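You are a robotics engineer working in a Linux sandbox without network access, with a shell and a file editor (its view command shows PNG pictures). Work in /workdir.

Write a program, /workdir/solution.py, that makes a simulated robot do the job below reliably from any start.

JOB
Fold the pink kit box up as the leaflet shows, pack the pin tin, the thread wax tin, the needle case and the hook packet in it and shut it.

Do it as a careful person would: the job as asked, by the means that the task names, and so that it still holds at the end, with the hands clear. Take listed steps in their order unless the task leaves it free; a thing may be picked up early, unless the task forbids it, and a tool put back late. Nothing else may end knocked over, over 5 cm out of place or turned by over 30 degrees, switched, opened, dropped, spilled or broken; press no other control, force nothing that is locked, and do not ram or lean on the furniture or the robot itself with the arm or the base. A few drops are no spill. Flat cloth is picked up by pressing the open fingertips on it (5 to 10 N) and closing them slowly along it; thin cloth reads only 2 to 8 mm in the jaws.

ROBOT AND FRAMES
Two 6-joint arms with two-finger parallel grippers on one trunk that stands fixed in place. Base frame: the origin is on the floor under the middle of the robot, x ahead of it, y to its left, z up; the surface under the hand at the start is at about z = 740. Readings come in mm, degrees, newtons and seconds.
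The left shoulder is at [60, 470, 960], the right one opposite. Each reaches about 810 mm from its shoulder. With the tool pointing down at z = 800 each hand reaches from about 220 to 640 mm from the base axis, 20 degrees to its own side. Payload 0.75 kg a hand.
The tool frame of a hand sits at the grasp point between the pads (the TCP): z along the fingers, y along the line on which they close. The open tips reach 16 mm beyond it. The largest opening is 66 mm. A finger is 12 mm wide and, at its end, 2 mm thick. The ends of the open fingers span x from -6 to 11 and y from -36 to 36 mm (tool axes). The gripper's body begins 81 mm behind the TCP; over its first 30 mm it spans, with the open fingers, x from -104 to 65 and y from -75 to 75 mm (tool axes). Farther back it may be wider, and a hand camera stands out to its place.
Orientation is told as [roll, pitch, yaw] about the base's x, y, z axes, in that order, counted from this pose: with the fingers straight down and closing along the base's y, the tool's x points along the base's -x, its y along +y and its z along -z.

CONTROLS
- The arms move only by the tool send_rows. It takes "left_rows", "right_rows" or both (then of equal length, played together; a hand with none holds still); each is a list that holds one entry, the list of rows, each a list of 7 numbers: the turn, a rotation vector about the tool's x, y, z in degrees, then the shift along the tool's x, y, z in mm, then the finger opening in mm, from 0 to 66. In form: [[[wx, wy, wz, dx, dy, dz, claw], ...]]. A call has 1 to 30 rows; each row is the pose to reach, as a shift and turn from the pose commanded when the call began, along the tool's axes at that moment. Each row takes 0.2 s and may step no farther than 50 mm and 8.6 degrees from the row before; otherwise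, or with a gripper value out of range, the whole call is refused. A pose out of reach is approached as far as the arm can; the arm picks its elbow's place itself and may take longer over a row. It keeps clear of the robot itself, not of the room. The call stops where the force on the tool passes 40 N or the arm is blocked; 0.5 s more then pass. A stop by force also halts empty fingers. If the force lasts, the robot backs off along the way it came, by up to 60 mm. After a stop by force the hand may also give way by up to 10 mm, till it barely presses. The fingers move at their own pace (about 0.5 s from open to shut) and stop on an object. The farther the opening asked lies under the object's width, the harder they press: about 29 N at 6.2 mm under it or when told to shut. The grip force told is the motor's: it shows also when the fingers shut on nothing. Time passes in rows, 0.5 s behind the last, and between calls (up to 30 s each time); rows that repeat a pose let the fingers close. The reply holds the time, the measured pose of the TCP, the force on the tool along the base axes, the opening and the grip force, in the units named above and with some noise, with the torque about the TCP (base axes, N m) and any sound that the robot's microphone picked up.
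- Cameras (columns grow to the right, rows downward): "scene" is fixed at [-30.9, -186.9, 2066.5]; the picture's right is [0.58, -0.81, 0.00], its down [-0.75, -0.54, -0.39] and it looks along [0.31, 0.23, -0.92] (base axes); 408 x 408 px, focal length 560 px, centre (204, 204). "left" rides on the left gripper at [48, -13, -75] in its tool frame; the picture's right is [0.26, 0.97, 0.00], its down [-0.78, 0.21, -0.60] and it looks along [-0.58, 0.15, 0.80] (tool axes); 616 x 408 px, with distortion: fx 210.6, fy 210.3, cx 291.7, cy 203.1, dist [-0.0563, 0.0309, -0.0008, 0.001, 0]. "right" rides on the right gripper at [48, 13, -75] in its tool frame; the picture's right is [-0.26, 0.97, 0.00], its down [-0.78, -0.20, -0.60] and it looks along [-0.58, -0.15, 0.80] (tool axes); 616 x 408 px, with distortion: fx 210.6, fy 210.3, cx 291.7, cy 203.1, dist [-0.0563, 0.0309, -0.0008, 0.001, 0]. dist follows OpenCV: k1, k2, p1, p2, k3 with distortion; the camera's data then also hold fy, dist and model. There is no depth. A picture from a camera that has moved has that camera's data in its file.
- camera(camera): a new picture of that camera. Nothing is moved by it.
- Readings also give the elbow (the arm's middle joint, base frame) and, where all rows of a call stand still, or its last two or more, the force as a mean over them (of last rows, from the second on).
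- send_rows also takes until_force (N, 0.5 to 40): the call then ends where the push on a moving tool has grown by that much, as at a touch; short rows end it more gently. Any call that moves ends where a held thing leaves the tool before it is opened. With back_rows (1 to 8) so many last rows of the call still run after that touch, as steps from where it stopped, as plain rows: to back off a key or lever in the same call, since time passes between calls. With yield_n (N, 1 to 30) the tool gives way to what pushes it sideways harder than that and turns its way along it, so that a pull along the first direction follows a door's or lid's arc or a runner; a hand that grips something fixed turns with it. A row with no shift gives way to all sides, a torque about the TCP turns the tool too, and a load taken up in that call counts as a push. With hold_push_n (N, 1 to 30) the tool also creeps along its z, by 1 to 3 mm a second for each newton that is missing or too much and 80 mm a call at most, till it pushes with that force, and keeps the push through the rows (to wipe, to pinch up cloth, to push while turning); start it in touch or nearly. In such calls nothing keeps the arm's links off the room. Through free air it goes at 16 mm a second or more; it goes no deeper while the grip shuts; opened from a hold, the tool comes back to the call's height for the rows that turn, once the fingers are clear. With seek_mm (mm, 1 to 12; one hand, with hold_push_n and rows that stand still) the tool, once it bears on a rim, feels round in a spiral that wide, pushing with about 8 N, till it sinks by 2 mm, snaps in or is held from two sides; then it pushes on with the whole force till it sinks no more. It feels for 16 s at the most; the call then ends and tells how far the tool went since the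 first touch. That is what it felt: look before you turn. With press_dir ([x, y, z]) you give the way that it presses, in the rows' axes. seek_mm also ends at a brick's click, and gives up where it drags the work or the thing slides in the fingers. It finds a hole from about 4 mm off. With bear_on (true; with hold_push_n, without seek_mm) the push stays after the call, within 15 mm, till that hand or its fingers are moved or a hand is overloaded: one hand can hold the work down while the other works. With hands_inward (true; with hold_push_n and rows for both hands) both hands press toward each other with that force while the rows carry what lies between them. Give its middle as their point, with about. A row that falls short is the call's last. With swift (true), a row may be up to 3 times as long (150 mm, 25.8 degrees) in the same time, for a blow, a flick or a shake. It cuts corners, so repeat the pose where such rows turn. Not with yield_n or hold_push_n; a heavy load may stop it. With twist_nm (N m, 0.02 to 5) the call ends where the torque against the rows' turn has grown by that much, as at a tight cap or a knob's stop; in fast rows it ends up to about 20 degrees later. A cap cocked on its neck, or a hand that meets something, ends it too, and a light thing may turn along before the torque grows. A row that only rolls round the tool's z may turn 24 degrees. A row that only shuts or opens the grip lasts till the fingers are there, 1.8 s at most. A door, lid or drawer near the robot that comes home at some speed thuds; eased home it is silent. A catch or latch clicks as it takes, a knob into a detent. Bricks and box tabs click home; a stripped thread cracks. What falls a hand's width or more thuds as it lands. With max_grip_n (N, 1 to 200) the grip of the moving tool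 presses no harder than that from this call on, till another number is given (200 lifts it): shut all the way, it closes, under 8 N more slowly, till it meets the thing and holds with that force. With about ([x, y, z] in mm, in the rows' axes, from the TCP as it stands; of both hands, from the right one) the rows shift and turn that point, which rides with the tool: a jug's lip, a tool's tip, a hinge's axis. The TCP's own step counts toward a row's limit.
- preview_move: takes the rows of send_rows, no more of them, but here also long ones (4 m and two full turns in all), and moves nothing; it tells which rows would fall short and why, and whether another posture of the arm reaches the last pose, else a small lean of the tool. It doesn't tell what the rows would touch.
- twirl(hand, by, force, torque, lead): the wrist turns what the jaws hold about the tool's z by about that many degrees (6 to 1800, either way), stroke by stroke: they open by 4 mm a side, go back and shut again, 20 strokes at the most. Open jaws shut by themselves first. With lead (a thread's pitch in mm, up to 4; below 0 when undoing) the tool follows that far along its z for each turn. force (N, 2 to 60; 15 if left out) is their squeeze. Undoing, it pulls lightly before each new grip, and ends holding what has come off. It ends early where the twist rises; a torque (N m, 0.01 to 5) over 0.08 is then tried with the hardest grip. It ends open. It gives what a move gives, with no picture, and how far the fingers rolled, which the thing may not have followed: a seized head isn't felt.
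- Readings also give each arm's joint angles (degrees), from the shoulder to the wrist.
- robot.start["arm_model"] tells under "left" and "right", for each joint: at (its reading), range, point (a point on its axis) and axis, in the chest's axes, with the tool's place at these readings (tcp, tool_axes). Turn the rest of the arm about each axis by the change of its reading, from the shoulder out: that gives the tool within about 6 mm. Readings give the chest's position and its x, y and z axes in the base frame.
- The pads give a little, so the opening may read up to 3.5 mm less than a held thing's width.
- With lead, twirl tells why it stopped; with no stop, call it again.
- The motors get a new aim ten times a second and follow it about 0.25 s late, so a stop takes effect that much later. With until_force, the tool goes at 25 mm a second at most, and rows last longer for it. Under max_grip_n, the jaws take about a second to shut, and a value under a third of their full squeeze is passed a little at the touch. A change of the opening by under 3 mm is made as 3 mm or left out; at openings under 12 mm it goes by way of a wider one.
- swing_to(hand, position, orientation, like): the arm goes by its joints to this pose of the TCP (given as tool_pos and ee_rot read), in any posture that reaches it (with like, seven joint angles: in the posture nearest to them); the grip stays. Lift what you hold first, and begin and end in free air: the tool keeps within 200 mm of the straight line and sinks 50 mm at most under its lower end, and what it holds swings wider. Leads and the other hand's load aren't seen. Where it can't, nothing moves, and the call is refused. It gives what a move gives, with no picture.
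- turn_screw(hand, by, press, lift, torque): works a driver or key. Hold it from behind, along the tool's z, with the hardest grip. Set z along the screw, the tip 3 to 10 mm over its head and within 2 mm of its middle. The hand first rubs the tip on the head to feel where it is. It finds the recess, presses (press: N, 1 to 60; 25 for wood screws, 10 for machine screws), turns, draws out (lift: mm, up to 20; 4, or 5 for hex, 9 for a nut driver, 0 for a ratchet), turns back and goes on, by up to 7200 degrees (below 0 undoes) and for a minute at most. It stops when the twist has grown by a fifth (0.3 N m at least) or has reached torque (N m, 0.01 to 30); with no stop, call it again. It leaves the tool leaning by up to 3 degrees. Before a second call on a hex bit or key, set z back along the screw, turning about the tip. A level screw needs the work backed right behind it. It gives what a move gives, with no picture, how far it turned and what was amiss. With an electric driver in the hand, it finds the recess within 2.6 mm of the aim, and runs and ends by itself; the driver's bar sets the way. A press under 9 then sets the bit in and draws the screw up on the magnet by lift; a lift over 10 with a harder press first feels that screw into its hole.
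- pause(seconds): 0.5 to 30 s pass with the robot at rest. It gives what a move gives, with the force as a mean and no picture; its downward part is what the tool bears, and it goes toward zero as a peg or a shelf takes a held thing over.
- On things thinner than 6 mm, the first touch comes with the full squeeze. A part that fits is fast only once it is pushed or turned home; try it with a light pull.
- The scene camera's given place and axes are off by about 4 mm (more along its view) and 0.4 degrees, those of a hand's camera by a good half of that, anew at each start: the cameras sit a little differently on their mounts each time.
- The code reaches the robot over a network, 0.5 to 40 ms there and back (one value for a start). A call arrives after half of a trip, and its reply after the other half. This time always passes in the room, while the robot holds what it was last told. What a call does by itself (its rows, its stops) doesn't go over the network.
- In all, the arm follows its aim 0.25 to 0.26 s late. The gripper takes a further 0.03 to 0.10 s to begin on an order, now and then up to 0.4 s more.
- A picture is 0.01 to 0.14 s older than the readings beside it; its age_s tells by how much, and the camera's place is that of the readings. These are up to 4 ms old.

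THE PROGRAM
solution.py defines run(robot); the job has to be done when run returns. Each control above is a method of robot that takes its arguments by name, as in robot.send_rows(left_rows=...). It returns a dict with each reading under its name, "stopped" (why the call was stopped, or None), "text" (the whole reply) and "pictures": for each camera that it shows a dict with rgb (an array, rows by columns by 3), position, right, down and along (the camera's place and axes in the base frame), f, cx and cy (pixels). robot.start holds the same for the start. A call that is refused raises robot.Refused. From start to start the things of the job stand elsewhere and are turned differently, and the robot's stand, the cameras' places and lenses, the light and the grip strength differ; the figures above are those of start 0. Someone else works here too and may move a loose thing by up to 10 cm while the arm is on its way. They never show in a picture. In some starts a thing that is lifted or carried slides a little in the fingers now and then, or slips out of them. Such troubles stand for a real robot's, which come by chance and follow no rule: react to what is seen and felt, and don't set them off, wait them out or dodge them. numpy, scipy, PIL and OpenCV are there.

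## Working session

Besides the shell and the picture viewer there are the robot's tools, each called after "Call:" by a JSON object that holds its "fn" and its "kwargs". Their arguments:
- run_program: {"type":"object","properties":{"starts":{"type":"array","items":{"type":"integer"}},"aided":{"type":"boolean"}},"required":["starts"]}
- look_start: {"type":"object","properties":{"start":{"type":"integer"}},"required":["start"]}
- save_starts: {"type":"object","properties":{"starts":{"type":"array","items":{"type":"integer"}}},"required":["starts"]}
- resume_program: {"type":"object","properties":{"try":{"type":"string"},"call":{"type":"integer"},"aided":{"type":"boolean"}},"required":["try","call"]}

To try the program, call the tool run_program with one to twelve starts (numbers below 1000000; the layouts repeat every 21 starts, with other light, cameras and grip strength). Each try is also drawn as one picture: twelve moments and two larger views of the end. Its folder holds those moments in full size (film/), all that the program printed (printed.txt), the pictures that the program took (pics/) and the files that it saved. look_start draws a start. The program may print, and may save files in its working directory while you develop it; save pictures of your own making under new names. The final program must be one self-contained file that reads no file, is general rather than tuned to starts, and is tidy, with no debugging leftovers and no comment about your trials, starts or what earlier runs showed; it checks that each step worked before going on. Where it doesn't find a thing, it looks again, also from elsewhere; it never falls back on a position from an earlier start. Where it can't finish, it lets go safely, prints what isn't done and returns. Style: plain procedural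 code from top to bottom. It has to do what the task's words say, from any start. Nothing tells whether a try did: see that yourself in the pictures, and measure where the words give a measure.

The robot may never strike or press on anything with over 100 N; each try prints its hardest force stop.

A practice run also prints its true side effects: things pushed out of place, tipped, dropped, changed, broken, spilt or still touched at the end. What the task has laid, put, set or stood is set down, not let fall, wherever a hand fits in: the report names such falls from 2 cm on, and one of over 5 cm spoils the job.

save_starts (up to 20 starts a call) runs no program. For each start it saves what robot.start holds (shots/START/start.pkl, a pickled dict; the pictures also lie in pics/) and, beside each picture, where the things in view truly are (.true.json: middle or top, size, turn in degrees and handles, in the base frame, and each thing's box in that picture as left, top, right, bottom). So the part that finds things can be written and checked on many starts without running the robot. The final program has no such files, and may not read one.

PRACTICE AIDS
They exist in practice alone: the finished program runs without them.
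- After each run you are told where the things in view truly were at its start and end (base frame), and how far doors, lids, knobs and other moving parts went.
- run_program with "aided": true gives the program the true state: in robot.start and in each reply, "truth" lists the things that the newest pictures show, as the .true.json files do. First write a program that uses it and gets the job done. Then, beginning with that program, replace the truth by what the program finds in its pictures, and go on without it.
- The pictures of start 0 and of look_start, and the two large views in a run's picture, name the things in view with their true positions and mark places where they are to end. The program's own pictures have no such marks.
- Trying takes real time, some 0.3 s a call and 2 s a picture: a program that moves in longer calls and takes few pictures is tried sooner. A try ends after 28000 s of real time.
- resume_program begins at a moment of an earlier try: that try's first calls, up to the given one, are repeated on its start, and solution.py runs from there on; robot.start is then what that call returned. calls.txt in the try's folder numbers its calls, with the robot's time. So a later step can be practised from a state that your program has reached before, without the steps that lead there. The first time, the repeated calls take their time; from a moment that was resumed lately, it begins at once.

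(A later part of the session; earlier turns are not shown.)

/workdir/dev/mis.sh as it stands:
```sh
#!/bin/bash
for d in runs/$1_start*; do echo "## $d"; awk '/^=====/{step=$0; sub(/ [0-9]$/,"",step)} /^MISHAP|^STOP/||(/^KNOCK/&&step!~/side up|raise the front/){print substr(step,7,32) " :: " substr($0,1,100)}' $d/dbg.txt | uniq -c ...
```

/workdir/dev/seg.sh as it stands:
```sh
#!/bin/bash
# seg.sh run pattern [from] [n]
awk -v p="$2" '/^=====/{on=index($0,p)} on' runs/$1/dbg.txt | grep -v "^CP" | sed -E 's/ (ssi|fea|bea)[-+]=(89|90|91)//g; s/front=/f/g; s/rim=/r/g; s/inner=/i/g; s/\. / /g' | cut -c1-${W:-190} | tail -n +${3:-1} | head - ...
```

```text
truly, at the start (base frame, mm): pink kit box middle [432.0, -75.0, 741.0], turned 12.0 degrees; pin tin middle [533.0, 375.0, 757.0], turned -85.0 degrees; pink kit box inside top [432.0, -73.0, 743.0], turned 12.0 degrees; thread wax tin middle [540.0, 296.0, 757.0], turned -85.0 degrees; needle case middle [462.0, 328.0, 757.0], turned -81.0 degrees; hook packet middle [389.0, 322.0, 757.0], turned -90.0 degrees; pink kit box left back ear middle [294.0, -7.0, 741.0], turned to 0.0 degrees (shut 90.0, open 0.0); pink kit box back wall middle [412.0, 19.0, 741.0], turned to -0.0 degrees (shut 90.0, open 0.0); pink kit box left side middle [314.0, -100.0, 741.0], turned to 0.0 degrees (shut 90.0, open 0.0); pink kit box left lid wing middle [285.0, 87.0, 741.0], turned to 0.0 degrees (shut 90.0, open 0.0); pink kit box lid middle [393.0, 108.0, 741.0], turned to 0.0 degrees (shut 90.0, open 0.0); pink kit box right back ear middle [530.0, 44.0, 741.0], turned to 0.0 degrees (shut 90.0, open 0.0); pink kit box lid flap middle [375.0, 192.0, 741.0], turned to 0.0 degrees (shut 90.0, open 0.0); pink kit box left front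 ear middle [335.0, -195.0, 741.0], turned to -0.0 degrees (shut 90.0, open 0.0); pink kit box front wall middle [452.0, -168.0, 741.0], turned to -0.0 degrees (shut 90.0, open 0.0); pink kit box right lid wing middle [500.0, 134.0, 741.0], turned to 0.0 degrees (shut 90.0, open 0.0)
truly, at the end (base frame, mm): pink kit box middle [363.0, 30.0, 741.0], turned -121.0 degrees; pink kit box inside top [365.0, 30.0, 743.0], turned -121.0 degrees; notions board middle [467.0, 329.0, 744.0], turned -85.0 degrees; pink kit box wall top middle [305.0, 66.0, 790.0], turned to 86.8 degrees (shut 90.0, open 0.0); pink kit box left side middle [413.0, 113.0, 766.0], turned to 91.2 degrees (shut 90.0, open 0.0); pink kit box front wall middle [302.0, 67.0, 766.0], turned to 89.4 degrees (shut 90.0, open 0.0); pink kit box inner wall middle [308.0, 64.0, 766.0], turned to 92.4 degrees (shut 90.0, open 0.0); pink kit box lid flap middle [312.0, 61.0, 764.0], turned to 84.9 degrees (shut 90.0, open 0.0); pink kit box right side middle [314.0, -52.0, 766.0], turned to 89.7 degrees (shut 90.0, open 0.0); pink kit box right lid wing middle [321.0, -50.0, 769.0], turned to 94.5 degrees (shut 90.0, open 0.0); pink kit box lid middle [369.0, 27.0, 787.0], turned to 94.8 degrees (shut 90.0, open 0.0)
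truly, parts that move: pink kit box left back ear turns from 90 (shut) to 0 (open) degrees: 0 at the start, -22.4 to 147.3 on the way, 87.5 at the end; pink kit box back wall turns from 90 (shut) to 0 (open) degrees: -0 at the start, -1 to 90.6 on the way, 87.5 at the end; pink kit box left side turns from 90 (shut) to 0 (open) degrees: 0 at the start, 0 to 144.3 on the way, 91.2 at the end; pink kit box left lid wing turns from 90 (shut) to 0 (open) degrees: 0 at the start, 0 to 165 on the way, 95.7 at the end; pink kit box lid turns from 90 (shut) to 0 (open) degrees: 0 at the start, -0.2 to 94.8 on the way, 94.8 at the end; pink kit box right back ear turns from 90 (shut) to 0 (open) degrees: 0 at the start, -8.5 to 140.8 on the way, 89.4 at the end; pink kit box lid flap turns from 90 (shut) to 0 (open) degrees: 0 at the start, 0 to 119.2 on the way, 84.9 at the end; pink kit box left front ear turns from 90 (shut) to 0 (open) degrees: -0 at the start, -22.4 to 141.6 on the way, 89.6 at the end
The box is folded, packed and shut.

start 2114: the program ran to its end; ended at 1158 s after 623 calls; force stops 1, the hardest at 42 N; side effects: none; picture: runs/099_start2114/film.png
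truly, at the start (base frame, mm): pink kit box middle [400.0, -66.0, 741.0], turned -165.0 degrees; pin tin middle [528.0, 294.0, 757.0], turned -94.0 degrees; pink kit box inside top [401.0, -67.0, 743.0], turned -165.0 degrees; thread wax tin middle [523.0, 214.0, 757.0], turned -94.0 degrees; needle case middle [451.0, 259.0, 757.0], turned -90.0 degrees; hook packet middle [378.0, 263.0, 757.0], turned -99.0 degrees; pink kit box right front ear middle [259.0, -3.0, 741.0], turned to -0.0 degrees (shut 90.0, open 0.0); pink kit box right side middle [284.0, -97.0, 741.0], turned to 0.0 degrees (shut 90.0, open 0.0); pink kit box front wall middle [376.0, 27.0, 741.0], turned to -0.0 degrees (shut 90.0, open 0.0); pink kit box wall top middle [368.0, 53.0, 741.0], turned to -0.0 degrees (shut 90.0, open 0.0); pink kit box inner wall middle [361.0, 79.0, 741.0], turned to -0.0 degrees (shut 90.0, open 0.0); pink kit box right back ear middle [309.0, -189.0, 741.0], turned to 0.0 degrees (shut 90.0, open 0.0); pink kit box back wall middle [425.0, -158.0, 741.0], turned to -0.0 degrees (shut 90.0, open 0.0); pink kit box left front ear middle [491.0, 60.0, 741.0], turned to -0.0 degrees (shut 90.0, open 0.0); pink kit box left side middle [517.0, -34.0, 741.0], turned to 0.0 degrees (shut 90.0, open 0.0); pink kit box right lid wing middle [343.0, -277.0, 741.0], turned to 0.0 degrees (shut 90.0, open 0.0)
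truly, at the end (base frame, mm): pink kit box middle [362.0, 39.0, 741.0], turned -120.0 degrees; pink kit box inside top [363.0, 38.0, 743.0], turned -120.0 degrees; notions board middle [456.0, 258.0, 744.0], turned -94.0 degrees; pink kit box wall top middle [302.0, 73.0, 790.0], turned to 87.5 degrees (shut 90.0, open 0.0); pink kit box left side middle [410.0, 122.0, 766.0], turned to 90.8 degrees (shut 90.0, open 0.0); pink kit box front wall middle [300.0, 75.0, 766.0], turned to 89.4 degrees (shut 90.0, open 0.0); pink kit box inner wall middle [306.0, 71.0, 766.0], turned to 91.7 degrees (shut 90.0, open 0.0); pink kit box lid flap middle [310.0, 69.0, 766.0], turned to 85.5 degrees (shut 90.0, open 0.0); pink kit box right lid wing middle [320.0, -43.0, 769.0], turned to 91.9 degrees (shut 90.0, open 0.0); pink kit box right side middle [314.0, -44.0, 766.0], turned to 91.2 degrees (shut 90.0, open 0.0); pink kit box lid middle [368.0, 35.0, 787.0], turned to 94.2 degrees (shut 90.0, open 0.0)
truly, parts that move: pink kit box right front ear turns from 90 (shut) to 0 (open) degrees: -0 at the start, -8.6 to 141.5 on the way, 89.6 at the end; pink kit box right side turns from 90 (shut) to 0 (open) degrees: 0 at the start, 0 to 138.7 on the way, 91.2 at the end; pink kit box front wall turns from 90 (shut) to 0 (open) degrees: -0 at the start, -1.2 to 90.6 on the way, 89.4 at the end; pink kit box wall top turns from 90 (shut) to 0 (open) degrees: -0 at the start, -0.1 to 88.9 on the way, 87.5 at the end; pink kit box inner wall turns from 90 (shut) to 0 (open) degrees: -0 at the start, -0 to 136.7 on the way, 91.7 at the end; pink kit box right back ear turns from 90 (shut) to 0 (open) degrees: 0 at the start, -8.5 to 152.7 on the way, 89.5 at the end; pink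 kit box back wall turns from 90 (shut) to 0 (open) degrees: -0 at the start, -0.9 to 91.2 on the way, 87.5 at the end; pink kit box left front ear turns from 90 (shut) to 0 (open) degrees: -0 at the start, -2.3 to 141 on the way, 89.6 at the end
The box is folded, packed and shut.

start 2115: the program ran to its end; ended at 1115 s after 616 calls; force stops 0; side effects: none; picture: runs/099_start2115/film.png
truly, at the start (base frame, mm): pink kit box middle [354.0, -61.0, 741.0], turned 23.0 degrees; pin tin middle [535.0, 327.0, 757.0], turned -89.0 degrees; pink kit box inside top [354.0, -59.0, 743.0], turned 23.0 degrees; thread wax tin middle [536.0, 248.0, 757.0], turned -89.0 degrees; needle case middle [461.0, 286.0, 757.0], turned -85.0 degrees; hook packet middle [388.0, 285.0, 757.0], turned -94.0 degrees; pink kit box back wall middle [317.0, 28.0, 741.0], turned to -0.0 degrees (shut 90.0, open 0.0); pink kit box front wall middle [392.0, -149.0, 741.0], turned to -0.0 degrees (shut 90.0, open 0.0); pink kit box left side middle [243.0, -108.0, 741.0], turned to 0.0 degrees (shut 90.0, open 0.0); pink kit box right side middle [465.0, -13.0, 741.0], turned to 0.0 degrees (shut 90.0, open 0.0); pink kit box wall top middle [402.0, -174.0, 741.0], turned to -0.0 degrees (shut 90.0, open 0.0); pink kit box left back ear middle [206.0, -20.0, 741.0], turned to 0.0 degrees (shut 90.0, open 0.0); pink kit box right back ear middle [428.0, 74.0, 741.0], turned to 0.0 degrees (shut 90.0, open 0.0); pink kit box inner wall middle [413.0, -199.0, 741.0], turned to -0.0 degrees (shut 90.0, open 0.0); pink kit box left front ear middle [282.0, -197.0, 741.0], turned to -0.0 degrees (shut 90.0, open 0.0); pink kit box right front ear middle [503.0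, -103.0, 741.0], turned to -0.0 degrees (shut 90.0, open 0.0)
truly, at the end (base frame, mm): pink kit box middle [371.0, 34.0, 741.0], turned -122.0 degrees; pink kit box inside top [372.0, 33.0, 743.0], turned -122.0 degrees; notions board middle [470.0, 289.0, 744.0], turned -89.0 degrees; pink kit box wall top middle [313.0, 70.0, 790.0], turned to 88.5 degrees (shut 90.0, open 0.0); pink kit box left side middle [422.0, 115.0, 766.0], turned to 91.6 degrees (shut 90.0, open 0.0); pink kit box front wall middle [310.0, 72.0, 766.0], turned to 89.4 degrees (shut 90.0, open 0.0); pink kit box inner wall middle [316.0, 68.0, 766.0], turned to 90.7 degrees (shut 90.0, open 0.0); pink kit box lid flap middle [320.0, 66.0, 763.0], turned to 84.4 degrees (shut 90.0, open 0.0); pink kit box right side middle [319.0, -48.0, 766.0], turned to 89.8 degrees (shut 90.0, open 0.0); pink kit box right lid wing middle [327.0, -46.0, 768.0], turned to 94.5 degrees (shut 90.0, open 0.0); pink kit box lid middle [377.0, 30.0, 786.0], turned to 95.3 degrees (shut 90.0, open 0.0)
truly, parts that move: pink kit box back wall turns from 90 (shut) to 0 (open) degrees: -0 at the start, -0.7 to 90.7 on the way, 87.6 at the end; pink kit box front wall turns from 90 (shut) to 0 (open) degrees: -0 at the start, -0.1 to 90.7 on the way, 89.4 at the end; pink kit box left side turns from 90 (shut) to 0 (open) degrees: 0 at the start, 0 to 140.2 on the way, 91.6 at the end; pink kit box right side turns from 90 (shut) to 0 (open) degrees: 0 at the start, 0 to 137 on the way, 89.8 at the end; pink kit box wall top turns from 90 (shut) to 0 (open) degrees: -0 at the start, -0.5 to 90.2 on the way, 88.5 at the end; pink kit box left back ear turns from 90 (shut) to 0 (open) degrees: 0 at the start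, -11.9 to 148.4 on the way, 89.5 at the end; pink kit box right back ear turns from 90 (shut) to 0 (open) degrees: 0 at the start, -5.2 to 143.9 on the way, 89.4 at the end; pink kit box inner wall turns from 90 (shut) to 0 (open) degrees: -0 at the start, -0 to 138.8 on the way, 90.7 at the end
The box is folded, packed and shut.

start 2116: the program ran to its end; ended at 684 s after 334 calls; force stops 0; side effects: none; picture: runs/099_start2116/film.png
truly, at the start (base frame, mm): pink kit box middle [392.0, -114.0, 741.0], turned 10.0 degrees; pin tin middle [516.0, 343.0, 757.0], turned -76.0 degrees; pink kit box inside top [392.0, -112.0, 743.0], turned 10.0 degrees; thread wax tin middle [536.0, 265.0, 757.0], turned -76.0 degrees; needle case middle [453.0, 285.0, 757.0], turned -72.0 degrees; hook packet middle [383.0, 267.0, 757.0], turned -81.0 degrees; pink kit box left lid wing middle [251.0, 54.0, 741.0], turned to 0.0 degrees (shut 90.0, open 0.0); pink kit box left back ear middle [257.0, -41.0, 741.0], turned to 0.0 degrees (shut 90.0, open 0.0); pink kit box back wall middle [376.0, -19.0, 741.0], turned to -0.0 degrees (shut 90.0, open 0.0); pink kit box lid middle [360.0, 70.0, 741.0], turned to 0.0 degrees (shut 90.0, open 0.0); pink kit box left side middle [274.0, -134.0, 741.0], turned to 0.0 degrees (shut 90.0, open 0.0); pink kit box lid flap middle [345.0, 155.0, 741.0], turned to 0.0 degrees (shut 90.0, open 0.0); pink kit box right lid wing middle [468.0, 92.0, 741.0], turned to 0.0 degrees (shut 90.0, open 0.0); notions board middle [458.0, 287.0, 744.0], turned -76.0 degrees; pink kit box right back ear middle [495.0, 1.0, 741.0], turned to 0.0 degrees (shut 90.0, open 0.0); pink kit box left front ear middle [291.0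, -230.0, 741.0], turned to -0.0 degrees (shut 90.0, open 0.0)
truly, at the end (base frame, mm): pin tin middle [518.0, 339.0, 757.0], turned -76.0 degrees; thread wax tin middle [536.0, 262.0, 757.0], turned -77.0 degrees; needle case middle [454.0, 283.0, 757.0], turned -73.0 degrees; hook packet middle [384.0, 265.0, 757.0], turned -81.0 degrees; notions board middle [459.0, 284.0, 744.0], turned -77.0 degrees
truly, parts that move: pink kit box left lid wing turns from 90 (shut) to 0 (open) degrees: 0 at the start, 0 to 0.3 on the way, 0.3 at the end; pink kit box left back ear turns from 90 (shut) to 0 (open) degrees: 0 at the start, -11.2 to 147.5 on the way, 85.2 at the end; pink kit box back wall turns from 90 (shut) to 0 (open) degrees: -0 at the start, -1.2 to 2.4 on the way, -0.8 at the end; pink kit box lid turns from 90 (shut) to 0 (open) degrees: 0 at the start, -0.1 to 0.9 on the way, 0 at the end; pink kit box left side turns from 90 (shut) to 0 (open) degrees: 0 at the start, 0 to 139.9 on the way, 91.4 at the end; pink kit box lid flap turns from 90 (shut) to 0 (open) degrees: 0 at the start, 0 to 0.1 on the way, 0.1 at the end; pink kit box right lid wing turns from 90 (shut) to 0 (open) degrees: 0 at the start, 0 to 0.1 on the way, 0.1 at the end; pink kit box right back ear turns from 90 (shut) to 0 (open) degrees: 0 at the start, -7.3 to 141 on the way, 81.3 at the end
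Stopped: the box is nowhere to be seen. Not done: press the inner wall home; fold the back wall up; fold the lid's flap in; fold the lid's left wing in; fold the lid's right wing in; set the tray down; press the inner wall home; pack the pin tin; pack the thread wax tin; pack the needle case; pack the hook packet; shut the lid.

start 2117: the program ran to its end; ended at 1070 s after 567 calls; force stops 0; side effects: none; picture: runs/099_start2117/film.png
truly, at the start (base frame, mm): pink kit box middle [455.0, -78.0, 741.0], turned 5.0 degrees; pin tin middle [507.0, 344.0, 757.0], turned -90.0 degrees; pink kit box inside top [455.0, -76.0, 743.0], turned 5.0 degrees; thread wax tin middle [507.0, 264.0, 757.0], turned -90.0 degrees; needle case middle [432.0, 305.0, 757.0], turned -86.0 degrees; hook packet middle [359.0, 305.0, 757.0], turned -95.0 degrees; notions board middle [437.0, 305.0, 744.0], turned -90.0 degrees; pink kit box left side middle [335.0, -89.0, 741.0], turned to 0.0 degrees (shut 90.0, open 0.0); pink kit box left back ear middle [327.0, 6.0, 741.0], turned to 0.0 degrees (shut 90.0, open 0.0); pink kit box left front ear middle [344.0, -186.0, 741.0], turned to -0.0 degrees (shut 90.0, open 0.0); pink kit box left lid wing middle [328.0, 100.0, 741.0], turned to 0.0 degrees (shut 90.0, open 0.0); pink kit box lid flap middle [431.0, 193.0, 741.0], turned to 0.0 degrees (shut 90.0, open 0.0); pink kit box back wall middle [447.0, 17.0, 741.0], turned to -0.0 degrees (shut 90.0, open 0.0); pink kit box lid middle [438.0, 108.0, 741.0], turned to 0.0 degrees (shut 90.0, open 0.0); pink kit box front wall middle [464.0, -173.0, 741.0], turned to -0.0 degrees (shut 90.0, open 0.0); pink kit box wall top middle [467.0, -201.0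, 741.0], turned to -0.0 degrees (shut 90.0, open 0.0)
truly, at the end (base frame, mm): pink kit box inside top [374.0, 30.0, 743.0], turned -121.0 degrees; notions board middle [437.0, 305.0, 744.0], turned -90.0 degrees; pink kit box wall top middle [314.0, 66.0, 790.0], turned to 89.8 degrees (shut 90.0, open 0.0); pink kit box left side middle [422.0, 113.0, 766.0], turned to 91.2 degrees (shut 90.0, open 0.0); pink kit box front wall middle [311.0, 68.0, 766.0], turned to 89.4 degrees (shut 90.0, open 0.0); pink kit box inner wall middle [317.0, 64.0, 766.0], turned to 89.3 degrees (shut 90.0, open 0.0); pink kit box lid flap middle [321.0, 62.0, 765.0], turned to 85.0 degrees (shut 90.0, open 0.0); pink kit box right side middle [322.0, -52.0, 766.0], turned to 89.7 degrees (shut 90.0, open 0.0); pink kit box right lid wing middle [329.0, -50.0, 769.0], turned to 92.8 degrees (shut 90.0, open 0.0); pink kit box lid middle [379.0, 27.0, 787.0], turned to 94.6 degrees (shut 90.0, open 0.0)
truly, parts that move: pink kit box left side turns from 90 (shut) to 0 (open) degrees: 0 at the start, 0 to 141 on the way, 91.2 at the end; pink kit box left back ear turns from 90 (shut) to 0 (open) degrees: 0 at the start, -13.4 to 148 on the way, 89.5 at the end; pink kit box left front ear turns from 90 (shut) to 0 (open) degrees: -0 at the start, -13.4 to 142 on the way, 89.6 at the end; pink kit box left lid wing turns from 90 (shut) to 0 (open) degrees: 0 at the start, 0 to 164.4 on the way, 95.5 at the end; pink kit box lid flap turns from 90 (shut) to 0 (open) degrees: 0 at the start, 0 to 124.3 on the way, 85 at the end; pink kit box back wall turns from 90 (shut) to 0 (open) degrees: -0 at the start, -0.9 to 90.7 on the way, 87.5 at the end; pink kit box lid turns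 from 90 (shut) to 0 (open) degrees: 0 at the start, -0.2 to 94.6 on the way, 94.6 at the end; pink kit box front wall turns from 90 (shut) to 0 (open) degrees: -0 at the start, -0.1 to 90.7 on the way, 89.4 at the end
The box is folded, packed and shut.

start 2118: the program ran to its end; ended at 1128 s after 628 calls; force stops 0; side effects: none; picture: runs/099_start2118/film.png
truly, at the start (base frame, mm): pink kit box middle [368.0, -98.0, 741.0], turned -7.0 degrees; pin tin middle [534.0, 331.0, 757.0], turned -92.0 degrees; pink kit box inside top [368.0, -96.0, 743.0], turned -7.0 degrees; thread wax tin middle [531.0, 251.0, 757.0], turned -92.0 degrees; needle case middle [458.0, 293.0, 757.0], turned -88.0 degrees; hook packet middle [385.0, 295.0, 757.0], turned -97.0 degrees; pink kit box back wall middle [379.0, -3.0, 741.0], turned to -0.0 degrees (shut 90.0, open 0.0); pink kit box left side middle [248.0, -84.0, 741.0], turned to 0.0 degrees (shut 90.0, open 0.0); pink kit box left back ear middle [259.0, 11.0, 741.0], turned to 0.0 degrees (shut 90.0, open 0.0); pink kit box front wall middle [356.0, -193.0, 741.0], turned to -0.0 degrees (shut 90.0, open 0.0); pink kit box right side middle [487.0, -112.0, 741.0], turned to 0.0 degrees (shut 90.0, open 0.0); pink kit box lid middle [390.0, 87.0, 741.0], turned to 0.0 degrees (shut 90.0, open 0.0); pink kit box right back ear middle [498.0, -18.0, 741.0], turned to 0.0 degrees (shut 90.0, open 0.0); pink kit box wall top middle [353.0, -220.0, 741.0], turned to -0.0 degrees (shut 90.0, open 0.0); pink kit box left front ear middle [236.0, -180.0, 741.0], turned to -0.0 degrees (shut 90.0, open 0.0); pink kit box left lid wing middle [281.0, 103.0, 741.0], turned to 0.0 degrees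 (shut 90.0, open 0.0)
truly, at the end (base frame, mm): pink kit box middle [368.0, 37.0, 741.0], turned -120.0 degrees; pink kit box inside top [369.0, 36.0, 743.0], turned -120.0 degrees; thread wax tin middle [325.0, 24.0, 752.0], turned -123.0 degrees; notions board middle [462.0, 293.0, 744.0], turned -92.0 degrees; pink kit box wall top middle [309.0, 72.0, 790.0], turned to 87.7 degrees (shut 90.0, open 0.0); pink kit box left side middle [416.0, 120.0, 766.0], turned to 90.8 degrees (shut 90.0, open 0.0); pink kit box front wall middle [306.0, 73.0, 766.0], turned to 89.4 degrees (shut 90.0, open 0.0); pink kit box inner wall middle [312.0, 70.0, 766.0], turned to 91.4 degrees (shut 90.0, open 0.0); pink kit box lid flap middle [316.0, 68.0, 768.0], turned to 86.5 degrees (shut 90.0, open 0.0); pink kit box right lid wing middle [325.0, -44.0, 771.0], turned to 91.6 degrees (shut 90.0, open 0.0); pink kit box right side middle [319.0, -46.0, 766.0], turned to 89.6 degrees (shut 90.0, open 0.0); pink kit box lid middle [374.0, 33.0, 789.0], turned to 93.2 degrees (shut 90.0, open 0.0)
truly, parts that move: pink kit box back wall turns from 90 (shut) to 0 (open) degrees: -0 at the start, -0.9 to 90.6 on the way, 87.4 at the end; pink kit box left side turns from 90 (shut) to 0 (open) degrees: 0 at the start, 0 to 139.9 on the way, 90.8 at the end; pink kit box left back ear turns from 90 (shut) to 0 (open) degrees: 0 at the start, -11.2 to 146.9 on the way, 87 at the end; pink kit box front wall turns from 90 (shut) to 0 (open) degrees: -0 at the start, -0 to 90.7 on the way, 89.4 at the end; pink kit box right side turns from 90 (shut) to 0 (open) degrees: 0 at the start, 0 to 136.9 on the way, 89.6 at the end; pink kit box lid turns from 90 (shut) to 0 (open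) degrees: 0 at the start, -0.1 to 93.2 on the way, 93.2 at the end; pink kit box right back ear turns from 90 (shut) to 0 (open) degrees: 0 at the start, -5 to 144.4 on the way, 89.4 at the end; pink kit box wall top turns from 90 (shut) to 0 (open) degrees: -0 at the start, -0.5 to 88.9 on the way, 87.7 at the end
The box is folded, packed and shut.

start 2119: the program ran to its end; ended at 1115 s after 616 calls; force stops 0; side effects: none; picture: runs/099_start2119/film.png
truly, at the start (base frame, mm): pink kit box middle [340.0, -52.0, 741.0], turned 26.0 degrees; pin tin middle [504.0, 347.0, 757.0], turned -90.0 degrees; pink kit box inside top [340.0, -50.0, 743.0], turned 26.0 degrees; thread wax tin middle [505.0, 267.0, 757.0], turned -90.0 degrees; needle case middle [429.0, 306.0, 757.0], turned -86.0 degrees; hook packet middle [356.0, 306.0, 757.0], turned -95.0 degrees; pink kit box back wall middle [298.0, 34.0, 741.0], turned to -0.0 degrees (shut 90.0, open 0.0); notions board middle [434.0, 306.0, 744.0], turned -90.0 degrees; pink kit box left back ear middle [190.0, -20.0, 741.0], turned to 0.0 degrees (shut 90.0, open 0.0); pink kit box left side middle [232.0, -105.0, 741.0], turned to 0.0 degrees (shut 90.0, open 0.0); pink kit box lid middle [258.0, 115.0, 741.0], turned to -0.0 degrees (shut 90.0, open 0.0); pink kit box right back ear middle [406.0, 87.0, 741.0], turned to 0.0 degrees (shut 90.0, open 0.0); pink kit box left lid wing middle [158.0, 69.0, 741.0], turned to 0.0 degrees (shut 90.0, open 0.0); pink kit box right side middle [449.0, 2.0, 741.0], turned to 0.0 degrees (shut 90.0, open 0.0); pink kit box front wall middle [383.0, -137.0, 741.0], turned to -0.0 degrees (shut 90.0, open 0.0); pink kit box right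 lid wing middle [355.0, 167.0, 741.0], turned to 0.0 degrees (shut 90.0, open 0.0)
truly, at the end (base frame, mm): pink kit box middle [370.0, 37.0, 741.0], turned -121.0 degrees; pink kit box inside top [372.0, 36.0, 743.0], turned -121.0 degrees; notions board middle [435.0, 307.0, 744.0], turned -90.0 degrees; pink kit box wall top middle [312.0, 73.0, 790.0], turned to 89.6 degrees (shut 90.0, open 0.0); pink kit box left side middle [420.0, 119.0, 766.0], turned to 91.3 degrees (shut 90.0, open 0.0); pink kit box front wall middle [309.0, 74.0, 766.0], turned to 89.4 degrees (shut 90.0, open 0.0); pink kit box inner wall middle [315.0, 71.0, 766.0], turned to 89.5 degrees (shut 90.0, open 0.0); pink kit box lid flap middle [319.0, 68.0, 765.0], turned to 85.1 degrees (shut 90.0, open 0.0); pink kit box right side middle [320.0, -46.0, 766.0], turned to 89.7 degrees (shut 90.0, open 0.0); pink kit box right lid wing middle [327.0, -43.0, 769.0], turned to 92.7 degrees (shut 90.0, open 0.0); pink kit box lid middle [376.0, 33.0, 787.0], turned to 94.6 degrees (shut 90.0, open 0.0)
truly, parts that move: pink kit box back wall turns from 90 (shut) to 0 (open) degrees: -0 at the start, -0.5 to 90.6 on the way, 87.5 at the end; pink kit box left back ear turns from 90 (shut) to 0 (open) degrees: 0 at the start, -13.9 to 146.8 on the way, 87.6 at the end; pink kit box left side turns from 90 (shut) to 0 (open) degrees: 0 at the start, 0 to 141.2 on the way, 91.3 at the end; pink kit box lid turns from 90 (shut) to 0 (open) degrees: -0 at the start, -0.2 to 94.6 on the way, 94.6 at the end; pink kit box right back ear turns from 90 (shut) to 0 (open) degrees: 0 at the start, -5.8 to 140.8 on the way, 89.4 at the end; pink kit box left lid wing turns from 90 (shut) to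 0 (open) degrees: 0 at the start, 0 to 161.4 on the way, 93.7 at the end; pink kit box right side turns from 90 (shut) to 0 (open) degrees: 0 at the start, 0 to 137.4 on the way, 89.7 at the end; pink kit box front wall turns from 90 (shut) to 0 (open) degrees: -0 at the start, -0.1 to 90.6 on the way, 89.4 at the end
The box is folded, packed and shut.

start 2120: the program ran to its end; ended at 1054 s after 577 calls; force stops 1, the hardest at 40 N; side effects: none; picture: runs/099_start2120/film.png
truly, at the start (base frame, mm): pink kit box middle [435.0, -79.0, 741.0], turned 0.0 degrees; pin tin middle [537.0, 334.0, 757.0], turned -98.0 degrees; pink kit box inside top [435.0, -78.0, 743.0], turned 0.0 degrees; thread wax tin middle [525.0, 254.0, 757.0], turned -98.0 degrees; needle case middle [457.0, 305.0, 757.0], turned -94.0 degrees; hook packet middle [384.0, 315.0, 757.0], turned -103.0 degrees; pink kit box left back ear middle [315.0, 16.0, 741.0], turned to 0.0 degrees (shut 90.0, open 0.0); pink kit box left side middle [315.0, -79.0, 741.0], turned to 0.0 degrees (shut 90.0, open 0.0); pink kit box back wall middle [435.0, 16.0, 741.0], turned to -0.0 degrees (shut 90.0, open 0.0); pink kit box left lid wing middle [326.0, 110.0, 741.0], turned to 0.0 degrees (shut 90.0, open 0.0); pink kit box lid middle [436.0, 107.0, 741.0], turned to 0.0 degrees (shut 90.0, open 0.0); pink kit box left front ear middle [315.0, -177.0, 741.0], turned to -0.0 degrees (shut 90.0, open 0.0); pink kit box front wall middle [435.0, -175.0, 741.0], turned to -0.0 degrees (shut 90.0, open 0.0); pink kit box right back ear middle [556.0, 15.0, 741.0], turned to 0.0 degrees (shut 90.0, open 0.0); pink kit box wall top middle [435.0, -203.0, 741.0], turned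 to -0.0 degrees (shut 90.0, open 0.0); pink kit box right side middle [556.0, -80.0, 741.0], turned to 0.0 degrees (shut 90.0, open 0.0)
truly, at the end (base frame, mm): pink kit box inside top [375.0, 36.0, 743.0], turned -121.0 degrees; notions board middle [462.0, 304.0, 744.0], turned -98.0 degrees; pink kit box wall top middle [315.0, 72.0, 790.0], turned to 86.7 degrees (shut 90.0, open 0.0); pink kit box left side middle [423.0, 119.0, 766.0], turned to 90.7 degrees (shut 90.0, open 0.0); pink kit box front wall middle [312.0, 73.0, 766.0], turned to 89.4 degrees (shut 90.0, open 0.0); pink kit box inner wall middle [318.0, 70.0, 766.0], turned to 92.4 degrees (shut 90.0, open 0.0); pink kit box lid flap middle [322.0, 67.0, 764.0], turned to 84.8 degrees (shut 90.0, open 0.0); pink kit box right side middle [325.0, -46.0, 766.0], turned to 89.9 degrees (shut 90.0, open 0.0); pink kit box right lid wing middle [332.0, -43.0, 769.0], turned to 95.3 degrees (shut 90.0, open 0.0); pink kit box lid middle [380.0, 33.0, 787.0], turned to 94.8 degrees (shut 90.0, open 0.0)
truly, parts that move: pink kit box left back ear turns from 90 (shut) to 0 (open) degrees: 0 at the start, -14.5 to 147.1 on the way, 86.9 at the end; pink kit box left side turns from 90 (shut) to 0 (open) degrees: 0 at the start, 0 to 141.5 on the way, 90.7 at the end; pink kit box back wall turns from 90 (shut) to 0 (open) degrees: -0 at the start, -1 to 90.6 on the way, 87.5 at the end; pink kit box left lid wing turns from 90 (shut) to 0 (open) degrees: 0 at the start, 0 to 163.9 on the way, 95.1 at the end; pink kit box lid turns from 90 (shut) to 0 (open) degrees: 0 at the start, -0.2 to 94.8 on the way, 94.8 at the end; pink kit box left front ear turns from 90 (shut) to 0 (open) degrees: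 -0 at the start, -14.6 to 142.1 on the way, 89.6 at the end; pink kit box front wall turns from 90 (shut) to 0 (open) degrees: -0 at the start, -0 to 90.8 on the way, 89.4 at the end; pink kit box right back ear turns from 90 (shut) to 0 (open) degrees: 0 at the start, -6.4 to 145.2 on the way, 89.4 at the end
The box is folded, packed and shut.

start 2123: the program ran to its end; ended at 1124 s after 587 calls; force stops 0; side effects: none; picture: runs/099_start2123/film.png
truly, at the start (base frame, mm): pink kit box middle [396.0, -115.0, 741.0], turned -163.0 degrees; pin tin middle [516.0, 344.0, 757.0], turned -71.0 degrees; pink kit box inside top [397.0, -116.0, 743.0], turned -163.0 degrees; thread wax tin middle [542.0, 268.0, 757.0], turned -71.0 degrees; needle case middle [458.0, 282.0, 757.0], turned -67.0 degrees; hook packet middle [389.0, 258.0, 757.0], turned -76.0 degrees; pink kit box right front ear middle [252.0, -57.0, 741.0], turned to -0.0 degrees (shut 90.0, open 0.0); pink kit box right side middle [281.0, -150.0, 741.0], turned to 0.0 degrees (shut 90.0, open 0.0); pink kit box front wall middle [368.0, -23.0, 741.0], turned to -0.0 degrees (shut 90.0, open 0.0); pink kit box wall top middle [360.0, 3.0, 741.0], turned to -0.0 degrees (shut 90.0, open 0.0); pink kit box inner wall middle [352.0, 29.0, 741.0], turned to -0.0 degrees (shut 90.0, open 0.0); notions board middle [462.0, 283.0, 744.0], turned -71.0 degrees; pink kit box right back ear middle [309.0, -241.0, 741.0], turned to 0.0 degrees (shut 90.0, open 0.0); pink kit box back wall middle [424.0, -206.0, 741.0], turned to -0.0 degrees (shut 90.0, open 0.0); pink kit box left front ear middle [482.0, 14.0, 741.0], turned to -0.0 degrees (shut 90.0, open 0.0); pink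 kit box left side middle [511.0, -79.0, 741.0], turned to 0.0 degrees (shut 90.0, open 0.0)
truly, at the end (base frame, mm): pink kit box middle [363.0, 37.0, 741.0], turned -121.0 degrees; pin tin middle [360.0, 74.0, 752.0], turned -102.0 degrees; pink kit box inside top [364.0, 36.0, 743.0], turned -121.0 degrees; thread wax tin middle [324.0, 24.0, 752.0], turned -102.0 degrees; notions board middle [462.0, 283.0, 744.0], turned -71.0 degrees; pink kit box wall top middle [304.0, 72.0, 790.0], turned to 87.4 degrees (shut 90.0, open 0.0); pink kit box left side middle [412.0, 119.0, 766.0], turned to 91.6 degrees (shut 90.0, open 0.0); pink kit box front wall middle [301.0, 73.0, 766.0], turned to 89.4 degrees (shut 90.0, open 0.0); pink kit box inner wall middle [307.0, 70.0, 766.0], turned to 91.8 degrees (shut 90.0, open 0.0); pink kit box lid flap middle [311.0, 67.0, 764.0], turned to 84.9 degrees (shut 90.0, open 0.0); pink kit box right side middle [313.0, -46.0, 766.0], turned to 91.1 degrees (shut 90.0, open 0.0); pink kit box lid middle [369.0, 33.0, 787.0], turned to 94.8 degrees (shut 90.0, open 0.0)
truly, parts that move: pink kit box right front ear turns from 90 (shut) to 0 (open) degrees: -0 at the start, -10.3 to 142.1 on the way, 89.6 at the end; pink kit box right side turns from 90 (shut) to 0 (open) degrees: 0 at the start, 0 to 139.5 on the way, 91.1 at the end; pink kit box front wall turns from 90 (shut) to 0 (open) degrees: -0 at the start, -2.5 to 90.8 on the way, 89.4 at the end; pink kit box wall top turns from 90 (shut) to 0 (open) degrees: -0 at the start, -0 to 88.7 on the way, 87.4 at the end; pink kit box inner wall turns from 90 (shut) to 0 (open) degrees: -0 at the start, -0 to 137.4 on the way, 91.8 at the end; pink kit box right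 back ear turns from 90 (shut) to 0 (open) degrees: 0 at the start, -10.3 to 153 on the way, 89.5 at the end; pink kit box back wall turns from 90 (shut) to 0 (open) degrees: -0 at the start, -1 to 90.6 on the way, 87.5 at the end; pink kit box left front ear turns from 90 (shut) to 0 (open) degrees: -0 at the start, -4.8 to 140.7 on the way, 89.6 at the end
The box is folded, packed and shut.
```

```bash
cd /workdir; dev/mis.sh 099 | cut -c1-170
```

```text
## runs/099_start2110
## runs/099_start2111
 1 fold the right back ear in :: MISHAP stopped in row 4 (right hand): the force on the tool passed its limit at 40 N (the readings a
## runs/099_start2112
 1 fold the right back ear in :: MISHAP the box does not look as expected
 1 pack the thread wax tin :: MISHAP the thread wax tin is not in the fingers
 1 pack the thread wax tin :: MISHAP the thread wax tin is not where it was expected
## runs/099_start2113
## runs/099_start2114
 1 press the inner wall home :: MISHAP stopped in row 1 (left hand): the force on the tool passed its limit at 42 N (the readings ar
## runs/099_start2115
## runs/099_start2116
 1 press the inner wall home :: MISHAP the fingertips miss the wall's top
## runs/099_start2117
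## runs/099_start2118
## runs/099_start2119
## runs/099_start2120
 1 fold the right back ear in :: MISHAP stopped in row 4 (right hand): the force on the tool passed its limit at 40 N (the readings a
## runs/099_start2123
```

View /workdir/runs/099_start2116/film.png

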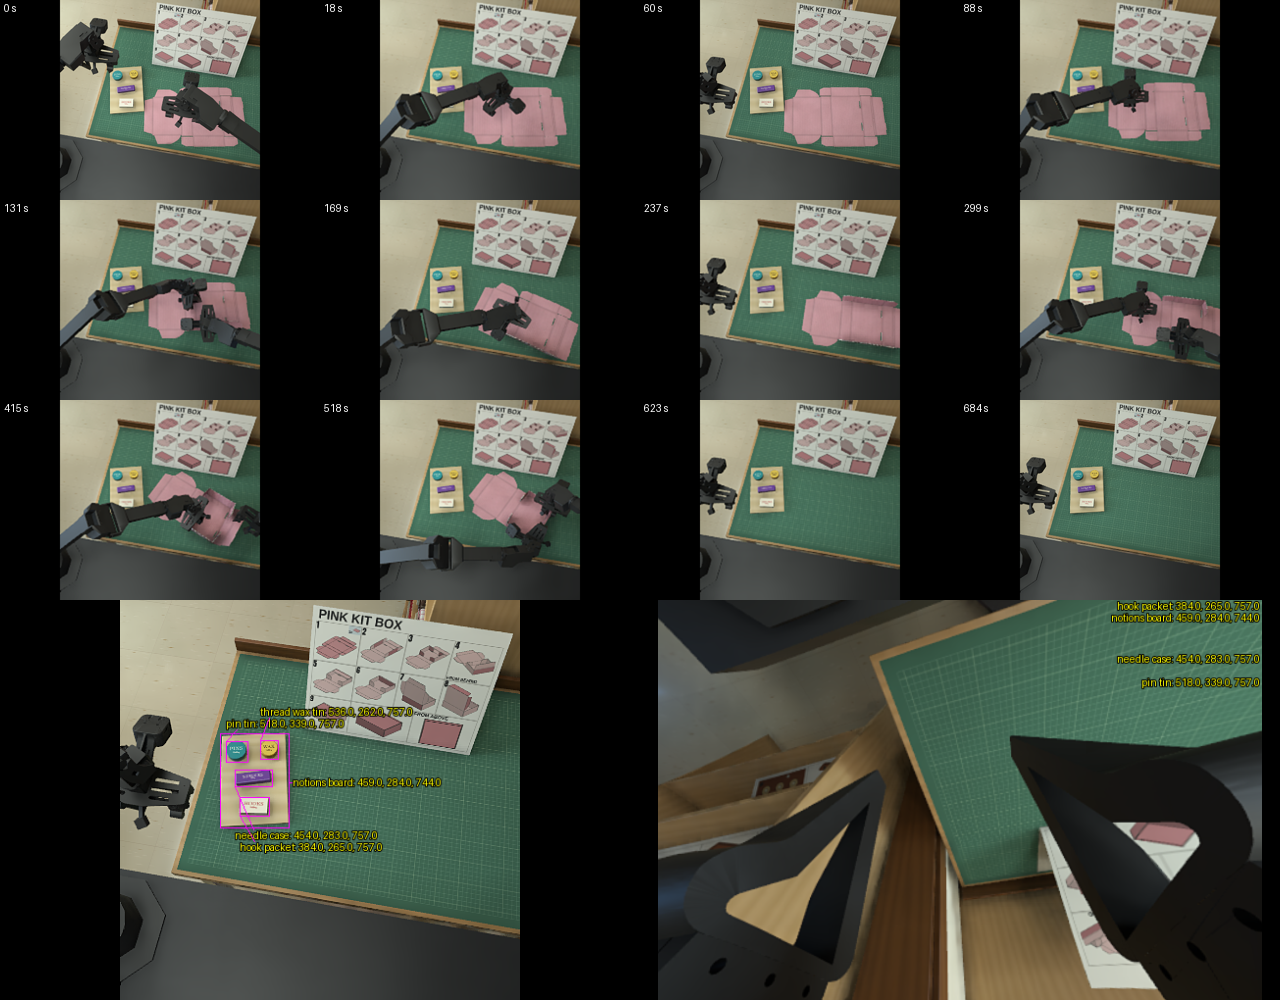

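```bash
cd /workdir && W=170 dev/seg.sh 099_start2116 "click the inner" 1 70 | tail -32; W=170 dev/seg.sh 099_start2116 "press the inner" 1 40; ls runs/099_start2116 | tr '\n' ' ' | tail -c 700
```

```text
[226] look left 0.93/264 EST [390.2 -116.9 -24.7] f38 r11 i50 ssi-=81 fea-=80 bea-=86 ssi+=78 fea+=81 bea+=81 TRUE
[230] look left 0.96/101 EST [390.4 -115.9 -24.3] f38 r10 i50 fea-=80 bea-=86 ssi+=78 fea+=81 bea+=81 TRUE
[232] look right 0.94/218 EST [390.8 -116.7 -24.3] f39 r10 i50 fea-=80 bea-=86 ssi+=78 fea+=80 bea+=81 TRUE
[234] key 1 r tip[52.6 -113.6 58.2] err[0.7 -1.6 -2.] F12 w64.0 g0.2
[235] key 2 r tip[52.9 -85.9 67.1] err[0.6 -3.3 -3.5] F14 w64.0 g0.0
[236] key 3 r tip[52.7 -61.1 59.8] err[0.4 -3 -4.1] F16 w64.4 g0.8
[237] key 4 r tip[51.7 -55.1 58.4] err[-0.1 -1.8 -3.1] F15 w51.9 g0.5
[238] key 5 r tip[51.4 -46.1 50.] err[-0.1 -3 -3.3] F15 w49.1 g0.7
[239] key 6 r tip[51.8 -47 39.4] err[0.1 -0.7 -3.4] F15 w46.4 g1.2
[240] key 7 r tip[51.4 -47.3 37.] err[-0.4 6.5 2.7] F23 w46.0 g0.0
[241] key 8 r tip[50.3 -50.9 34.8] err[-1.8 3.1 -0.7] F16 w62.0 g0.4
[242] key 9 r tip[52.3 -52.8 33.8] err[-0.1 1.6 -1.2] F13 w62.0 g0.7
[243] key 10 r tip[51.6 -55.7 31.1] err[-0.3 -0.6 -3.7] F11 w35.5 g1.2
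[244] key 11 r tip[51.3 -59.4 29.5] err[-0.6 -3.9 -4.4] F13 w25.7 g4.3
[246] shut r tip[52.7 -62.1 28.6] err[0.8 -5.8 -8.9] F9 w18.3 g20.5
[247] upright r tip[52.2 -68.8 21.6] err[0.3 -5.4 -8.3] F12 w10.1 g21.4
[254] settle r tip[52.3 -73 20.7] err[0.1 -0 0.] F19 w8.2 g16.9
PLAN 15/10 l [-40 -68] l46
[257] look left 1.00/93 EST [390.2 -117.8 -25.2] f90 r58 i122 bea-=86 bea+=81 TRUE
[259] look left 1.00/30 EST [390.6 -118 -25.3] f90 r58 i122 bea-=86 bea+=81 TRUE
[260] landed l tip[-38.4 -68.4 54.4] err[1.1 -1.1 1.2] F16 w0.0 g19.1
[261] bears l tip[-38.6 -68.4 53.8] err[-0.1 0 -0.5] F29 w0.0 g19.0
[262] lean -6 r tip[53.8 -67.1 19.5] err[-0.8 0.1 -1.2] F17 w9.4 g19.4
[263] lean -12 r tip[53.8 -67 18.] err[-0.8 0.1 -1.8] F18 w12.1 g23.4
[264] heard: click, click
[264] lean -18 r tip[53.7 -67.1 16.] err[-0.8 -0.3 -2.9] F18 w15.2 g24.4
[265] lean -24 r tip[53.7 -67.2 13.7] err[-0.9 -1 -4.1] F21 w18.7 g24.3
[266] pressed l tip[-38.8 -67.6 51.6] err[0.2 -0.3 0.5] F10 w0.0 g19.2
[268] upright r tip[54.2 -67.5 14.9] err[-0.4 -1.5 -6.5] F15 w9.0 g7.1
[273] look right 0.89/248 EST [365.8 -116 -25.5] f89 r85 i95 bea-=86 bea+=81 TRUE
[278] look right 1.00/0 EST [365.8 -116 -25.5] f89 r85 i95 bea-=86 bea+=81 TRUE
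DONE click the inner wall down EST [365.8 -116 -25.5] f89 r85 i95 bea-=86 bea+=81 TRUE
===== press the inner wall home 0
PLAN 25/25 r [0 -68] l0
[280] look right 1.00/0 EST [365.8 -116 -25.5] f89 r85 i95 TRUE
[282] look right 1.00/0 EST [365.8 -116 -25.5] f89 r85 i95 TRUE
[283] landed r tip[-1.2 -70.8 47.] err[-1.2 -3.1 -5.9] F5 w0.0 g19.3
[284] bears r tip[-3.3 -76.8 36.4] err[-1.9 -5.7 -10.6] F6 w0.0 g18.7
[288] look right 1.00/0 EST [365.8 -116 -25.5] f89 r85 i95 TRUE
[290] look right 1.00/0 EST [365.8 -116 -25.5] f89 r85 i95 TRUE
[291] landed r tip[-1.8 -67.7 47.5] err[-1.7 -2.6 -5.5] F5 w0.0 g19.0
[292] bears r tip[-3.5 -74.5 36.6] err[-1.6 -6.4 -10.9] F5 w0.0 g19.4
[296] look right 1.00/0 EST [365.8 -116 -25.5] f89 r85 i95 TRUE
[298] look right 1.00/0 EST [365.8 -116 -25.5] f89 r85 i95 TRUE
[299] landed r tip[-1.2 -65.2 47.2] err[-1.1 -2.6 -5.8] F4 w0.0 g18.9
[300] bears r tip[-3 -71.4 35.] err[-1.7 -5.8 -12.1] F4 w0.0 g19.0
MISHAP the fingertips miss the wall's top
===== press the inner wall home 1
find_box scene False back [(15, 0.49), (37, 0.7)] 42 [365.8 -116 -25.5] f89 r85 i95 TRUE
find_box left False back [(5, 0.22), (61, 0.54)] 146 [365.8 -116 -25.5] f89 r85 i95 TRUE
find_box right False floor [(5, 1.0), (5, 1.0)] 0 [365.8 -116 -25.5] f89 r85 i95 TRUE
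[311] heard: thud, thud
find_box left False floor [(0, 1.0), (0, 1.0)] 0 [365.8 -116 -25.5] f89 r85 i95 TRUE
find_box right False floor [(15, 1.0), (10, 1.0)] 0 [365.8 -116 -25.5] f89 r85 i95 TRUE
find_box left False floor [(0, 1.0), (0, 1.0)] 0 [365.8 -116 -25.5] f89 r85 i95 TRUE
find_box right False floor [(0, 1.0), (0, 1.0)] 0 [365.8 -116 -25.5] f89 r85 i95 TRUE
find_box left False floor [(0, 1.0), (0, 1.0)] 0 [365.8 -116 -25.5] f89 r85 i95 TRUE
find_box right False floor [(5, 1.0), (5, 1.0)] 0 [365.8 -116 -25.5] f89 r85 i95 TRUE
find_box left False back [(10, 1.0), (10, 1.0)] 0 [365.8 -116 -25.5] f89 r85 i95 TRUE
find_box right False floor [(0, 1.0), (0, 1.0)] 0 [365.8 -116 -25.5] f89 r85 i95 TRUE
_280_right.png o_282_right.png o_288_right.png o_290_right.png o_296_right.png o_298_right.png o_302_scene.png pics printed.txt solution.py v_005.pkl v_007.pkl v_009.pkl v_011.pkl v_013.pkl v_016.pkl v_018.pkl v_020.pkl v_022.pkl v_024.pkl v_028.pkl v_032.pkl v_038.pkl v_039.pkl v_044.pkl v_048.pkl v_065.pkl v_069.pkl v_075.pkl v_081.pkl v_085.pkl v_089.pkl v_106.pkl v_110.pkl v_117.pkl v_123.pkl v_126.pkl v_130.pkl v_138.pkl v_140.pkl v_148.pkl v_150.pkl v_158.pkl v_160.pkl v_168.pkl v_173.pkl v_179.pkl v_182.pkl v_186.pkl v_202.pkl v_207.pkl v_213.pkl v_222.pkl v_226.pkl v_230.pkl v_232.pkl v_257.pkl v_259.pkl v_273.pkl v_278.pkl v_280.pkl v_282.pkl v_288.pkl v_290.pkl v_296.pkl v_298.pkl 
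```

```bash
cd /workdir/runs/099_start2116 && python3 -c "
import cv2,numpy as np
ims=[cv2.resize(cv2.imread(f),(462,306)) for f in ['o_259_left.png','o_273_right.png','o_278_right.png','o_280_right.png','o_298_right.png','o_302_scene.png']]
cv2.imwrite('/tmp/m.png',np.vstack([np.hstack(ims[:3]),np.hstack(ims[3:])]))"; sed -n '268,279p' calls.txt | cut -c1-200
```

```text
268 526.8 s send_rows
269 527.7 s send_rows
270 529.7 s send_rows
271 531.2 s send_rows
272 533.1 s send_rows
273 533.1 s camera
274 534.9 s swing_to
275 540.5 s send_rows
276 541.2 s swing_to
277 545.0 s send_rows
278 545.0 s camera
279 549.7 s send_rows
```

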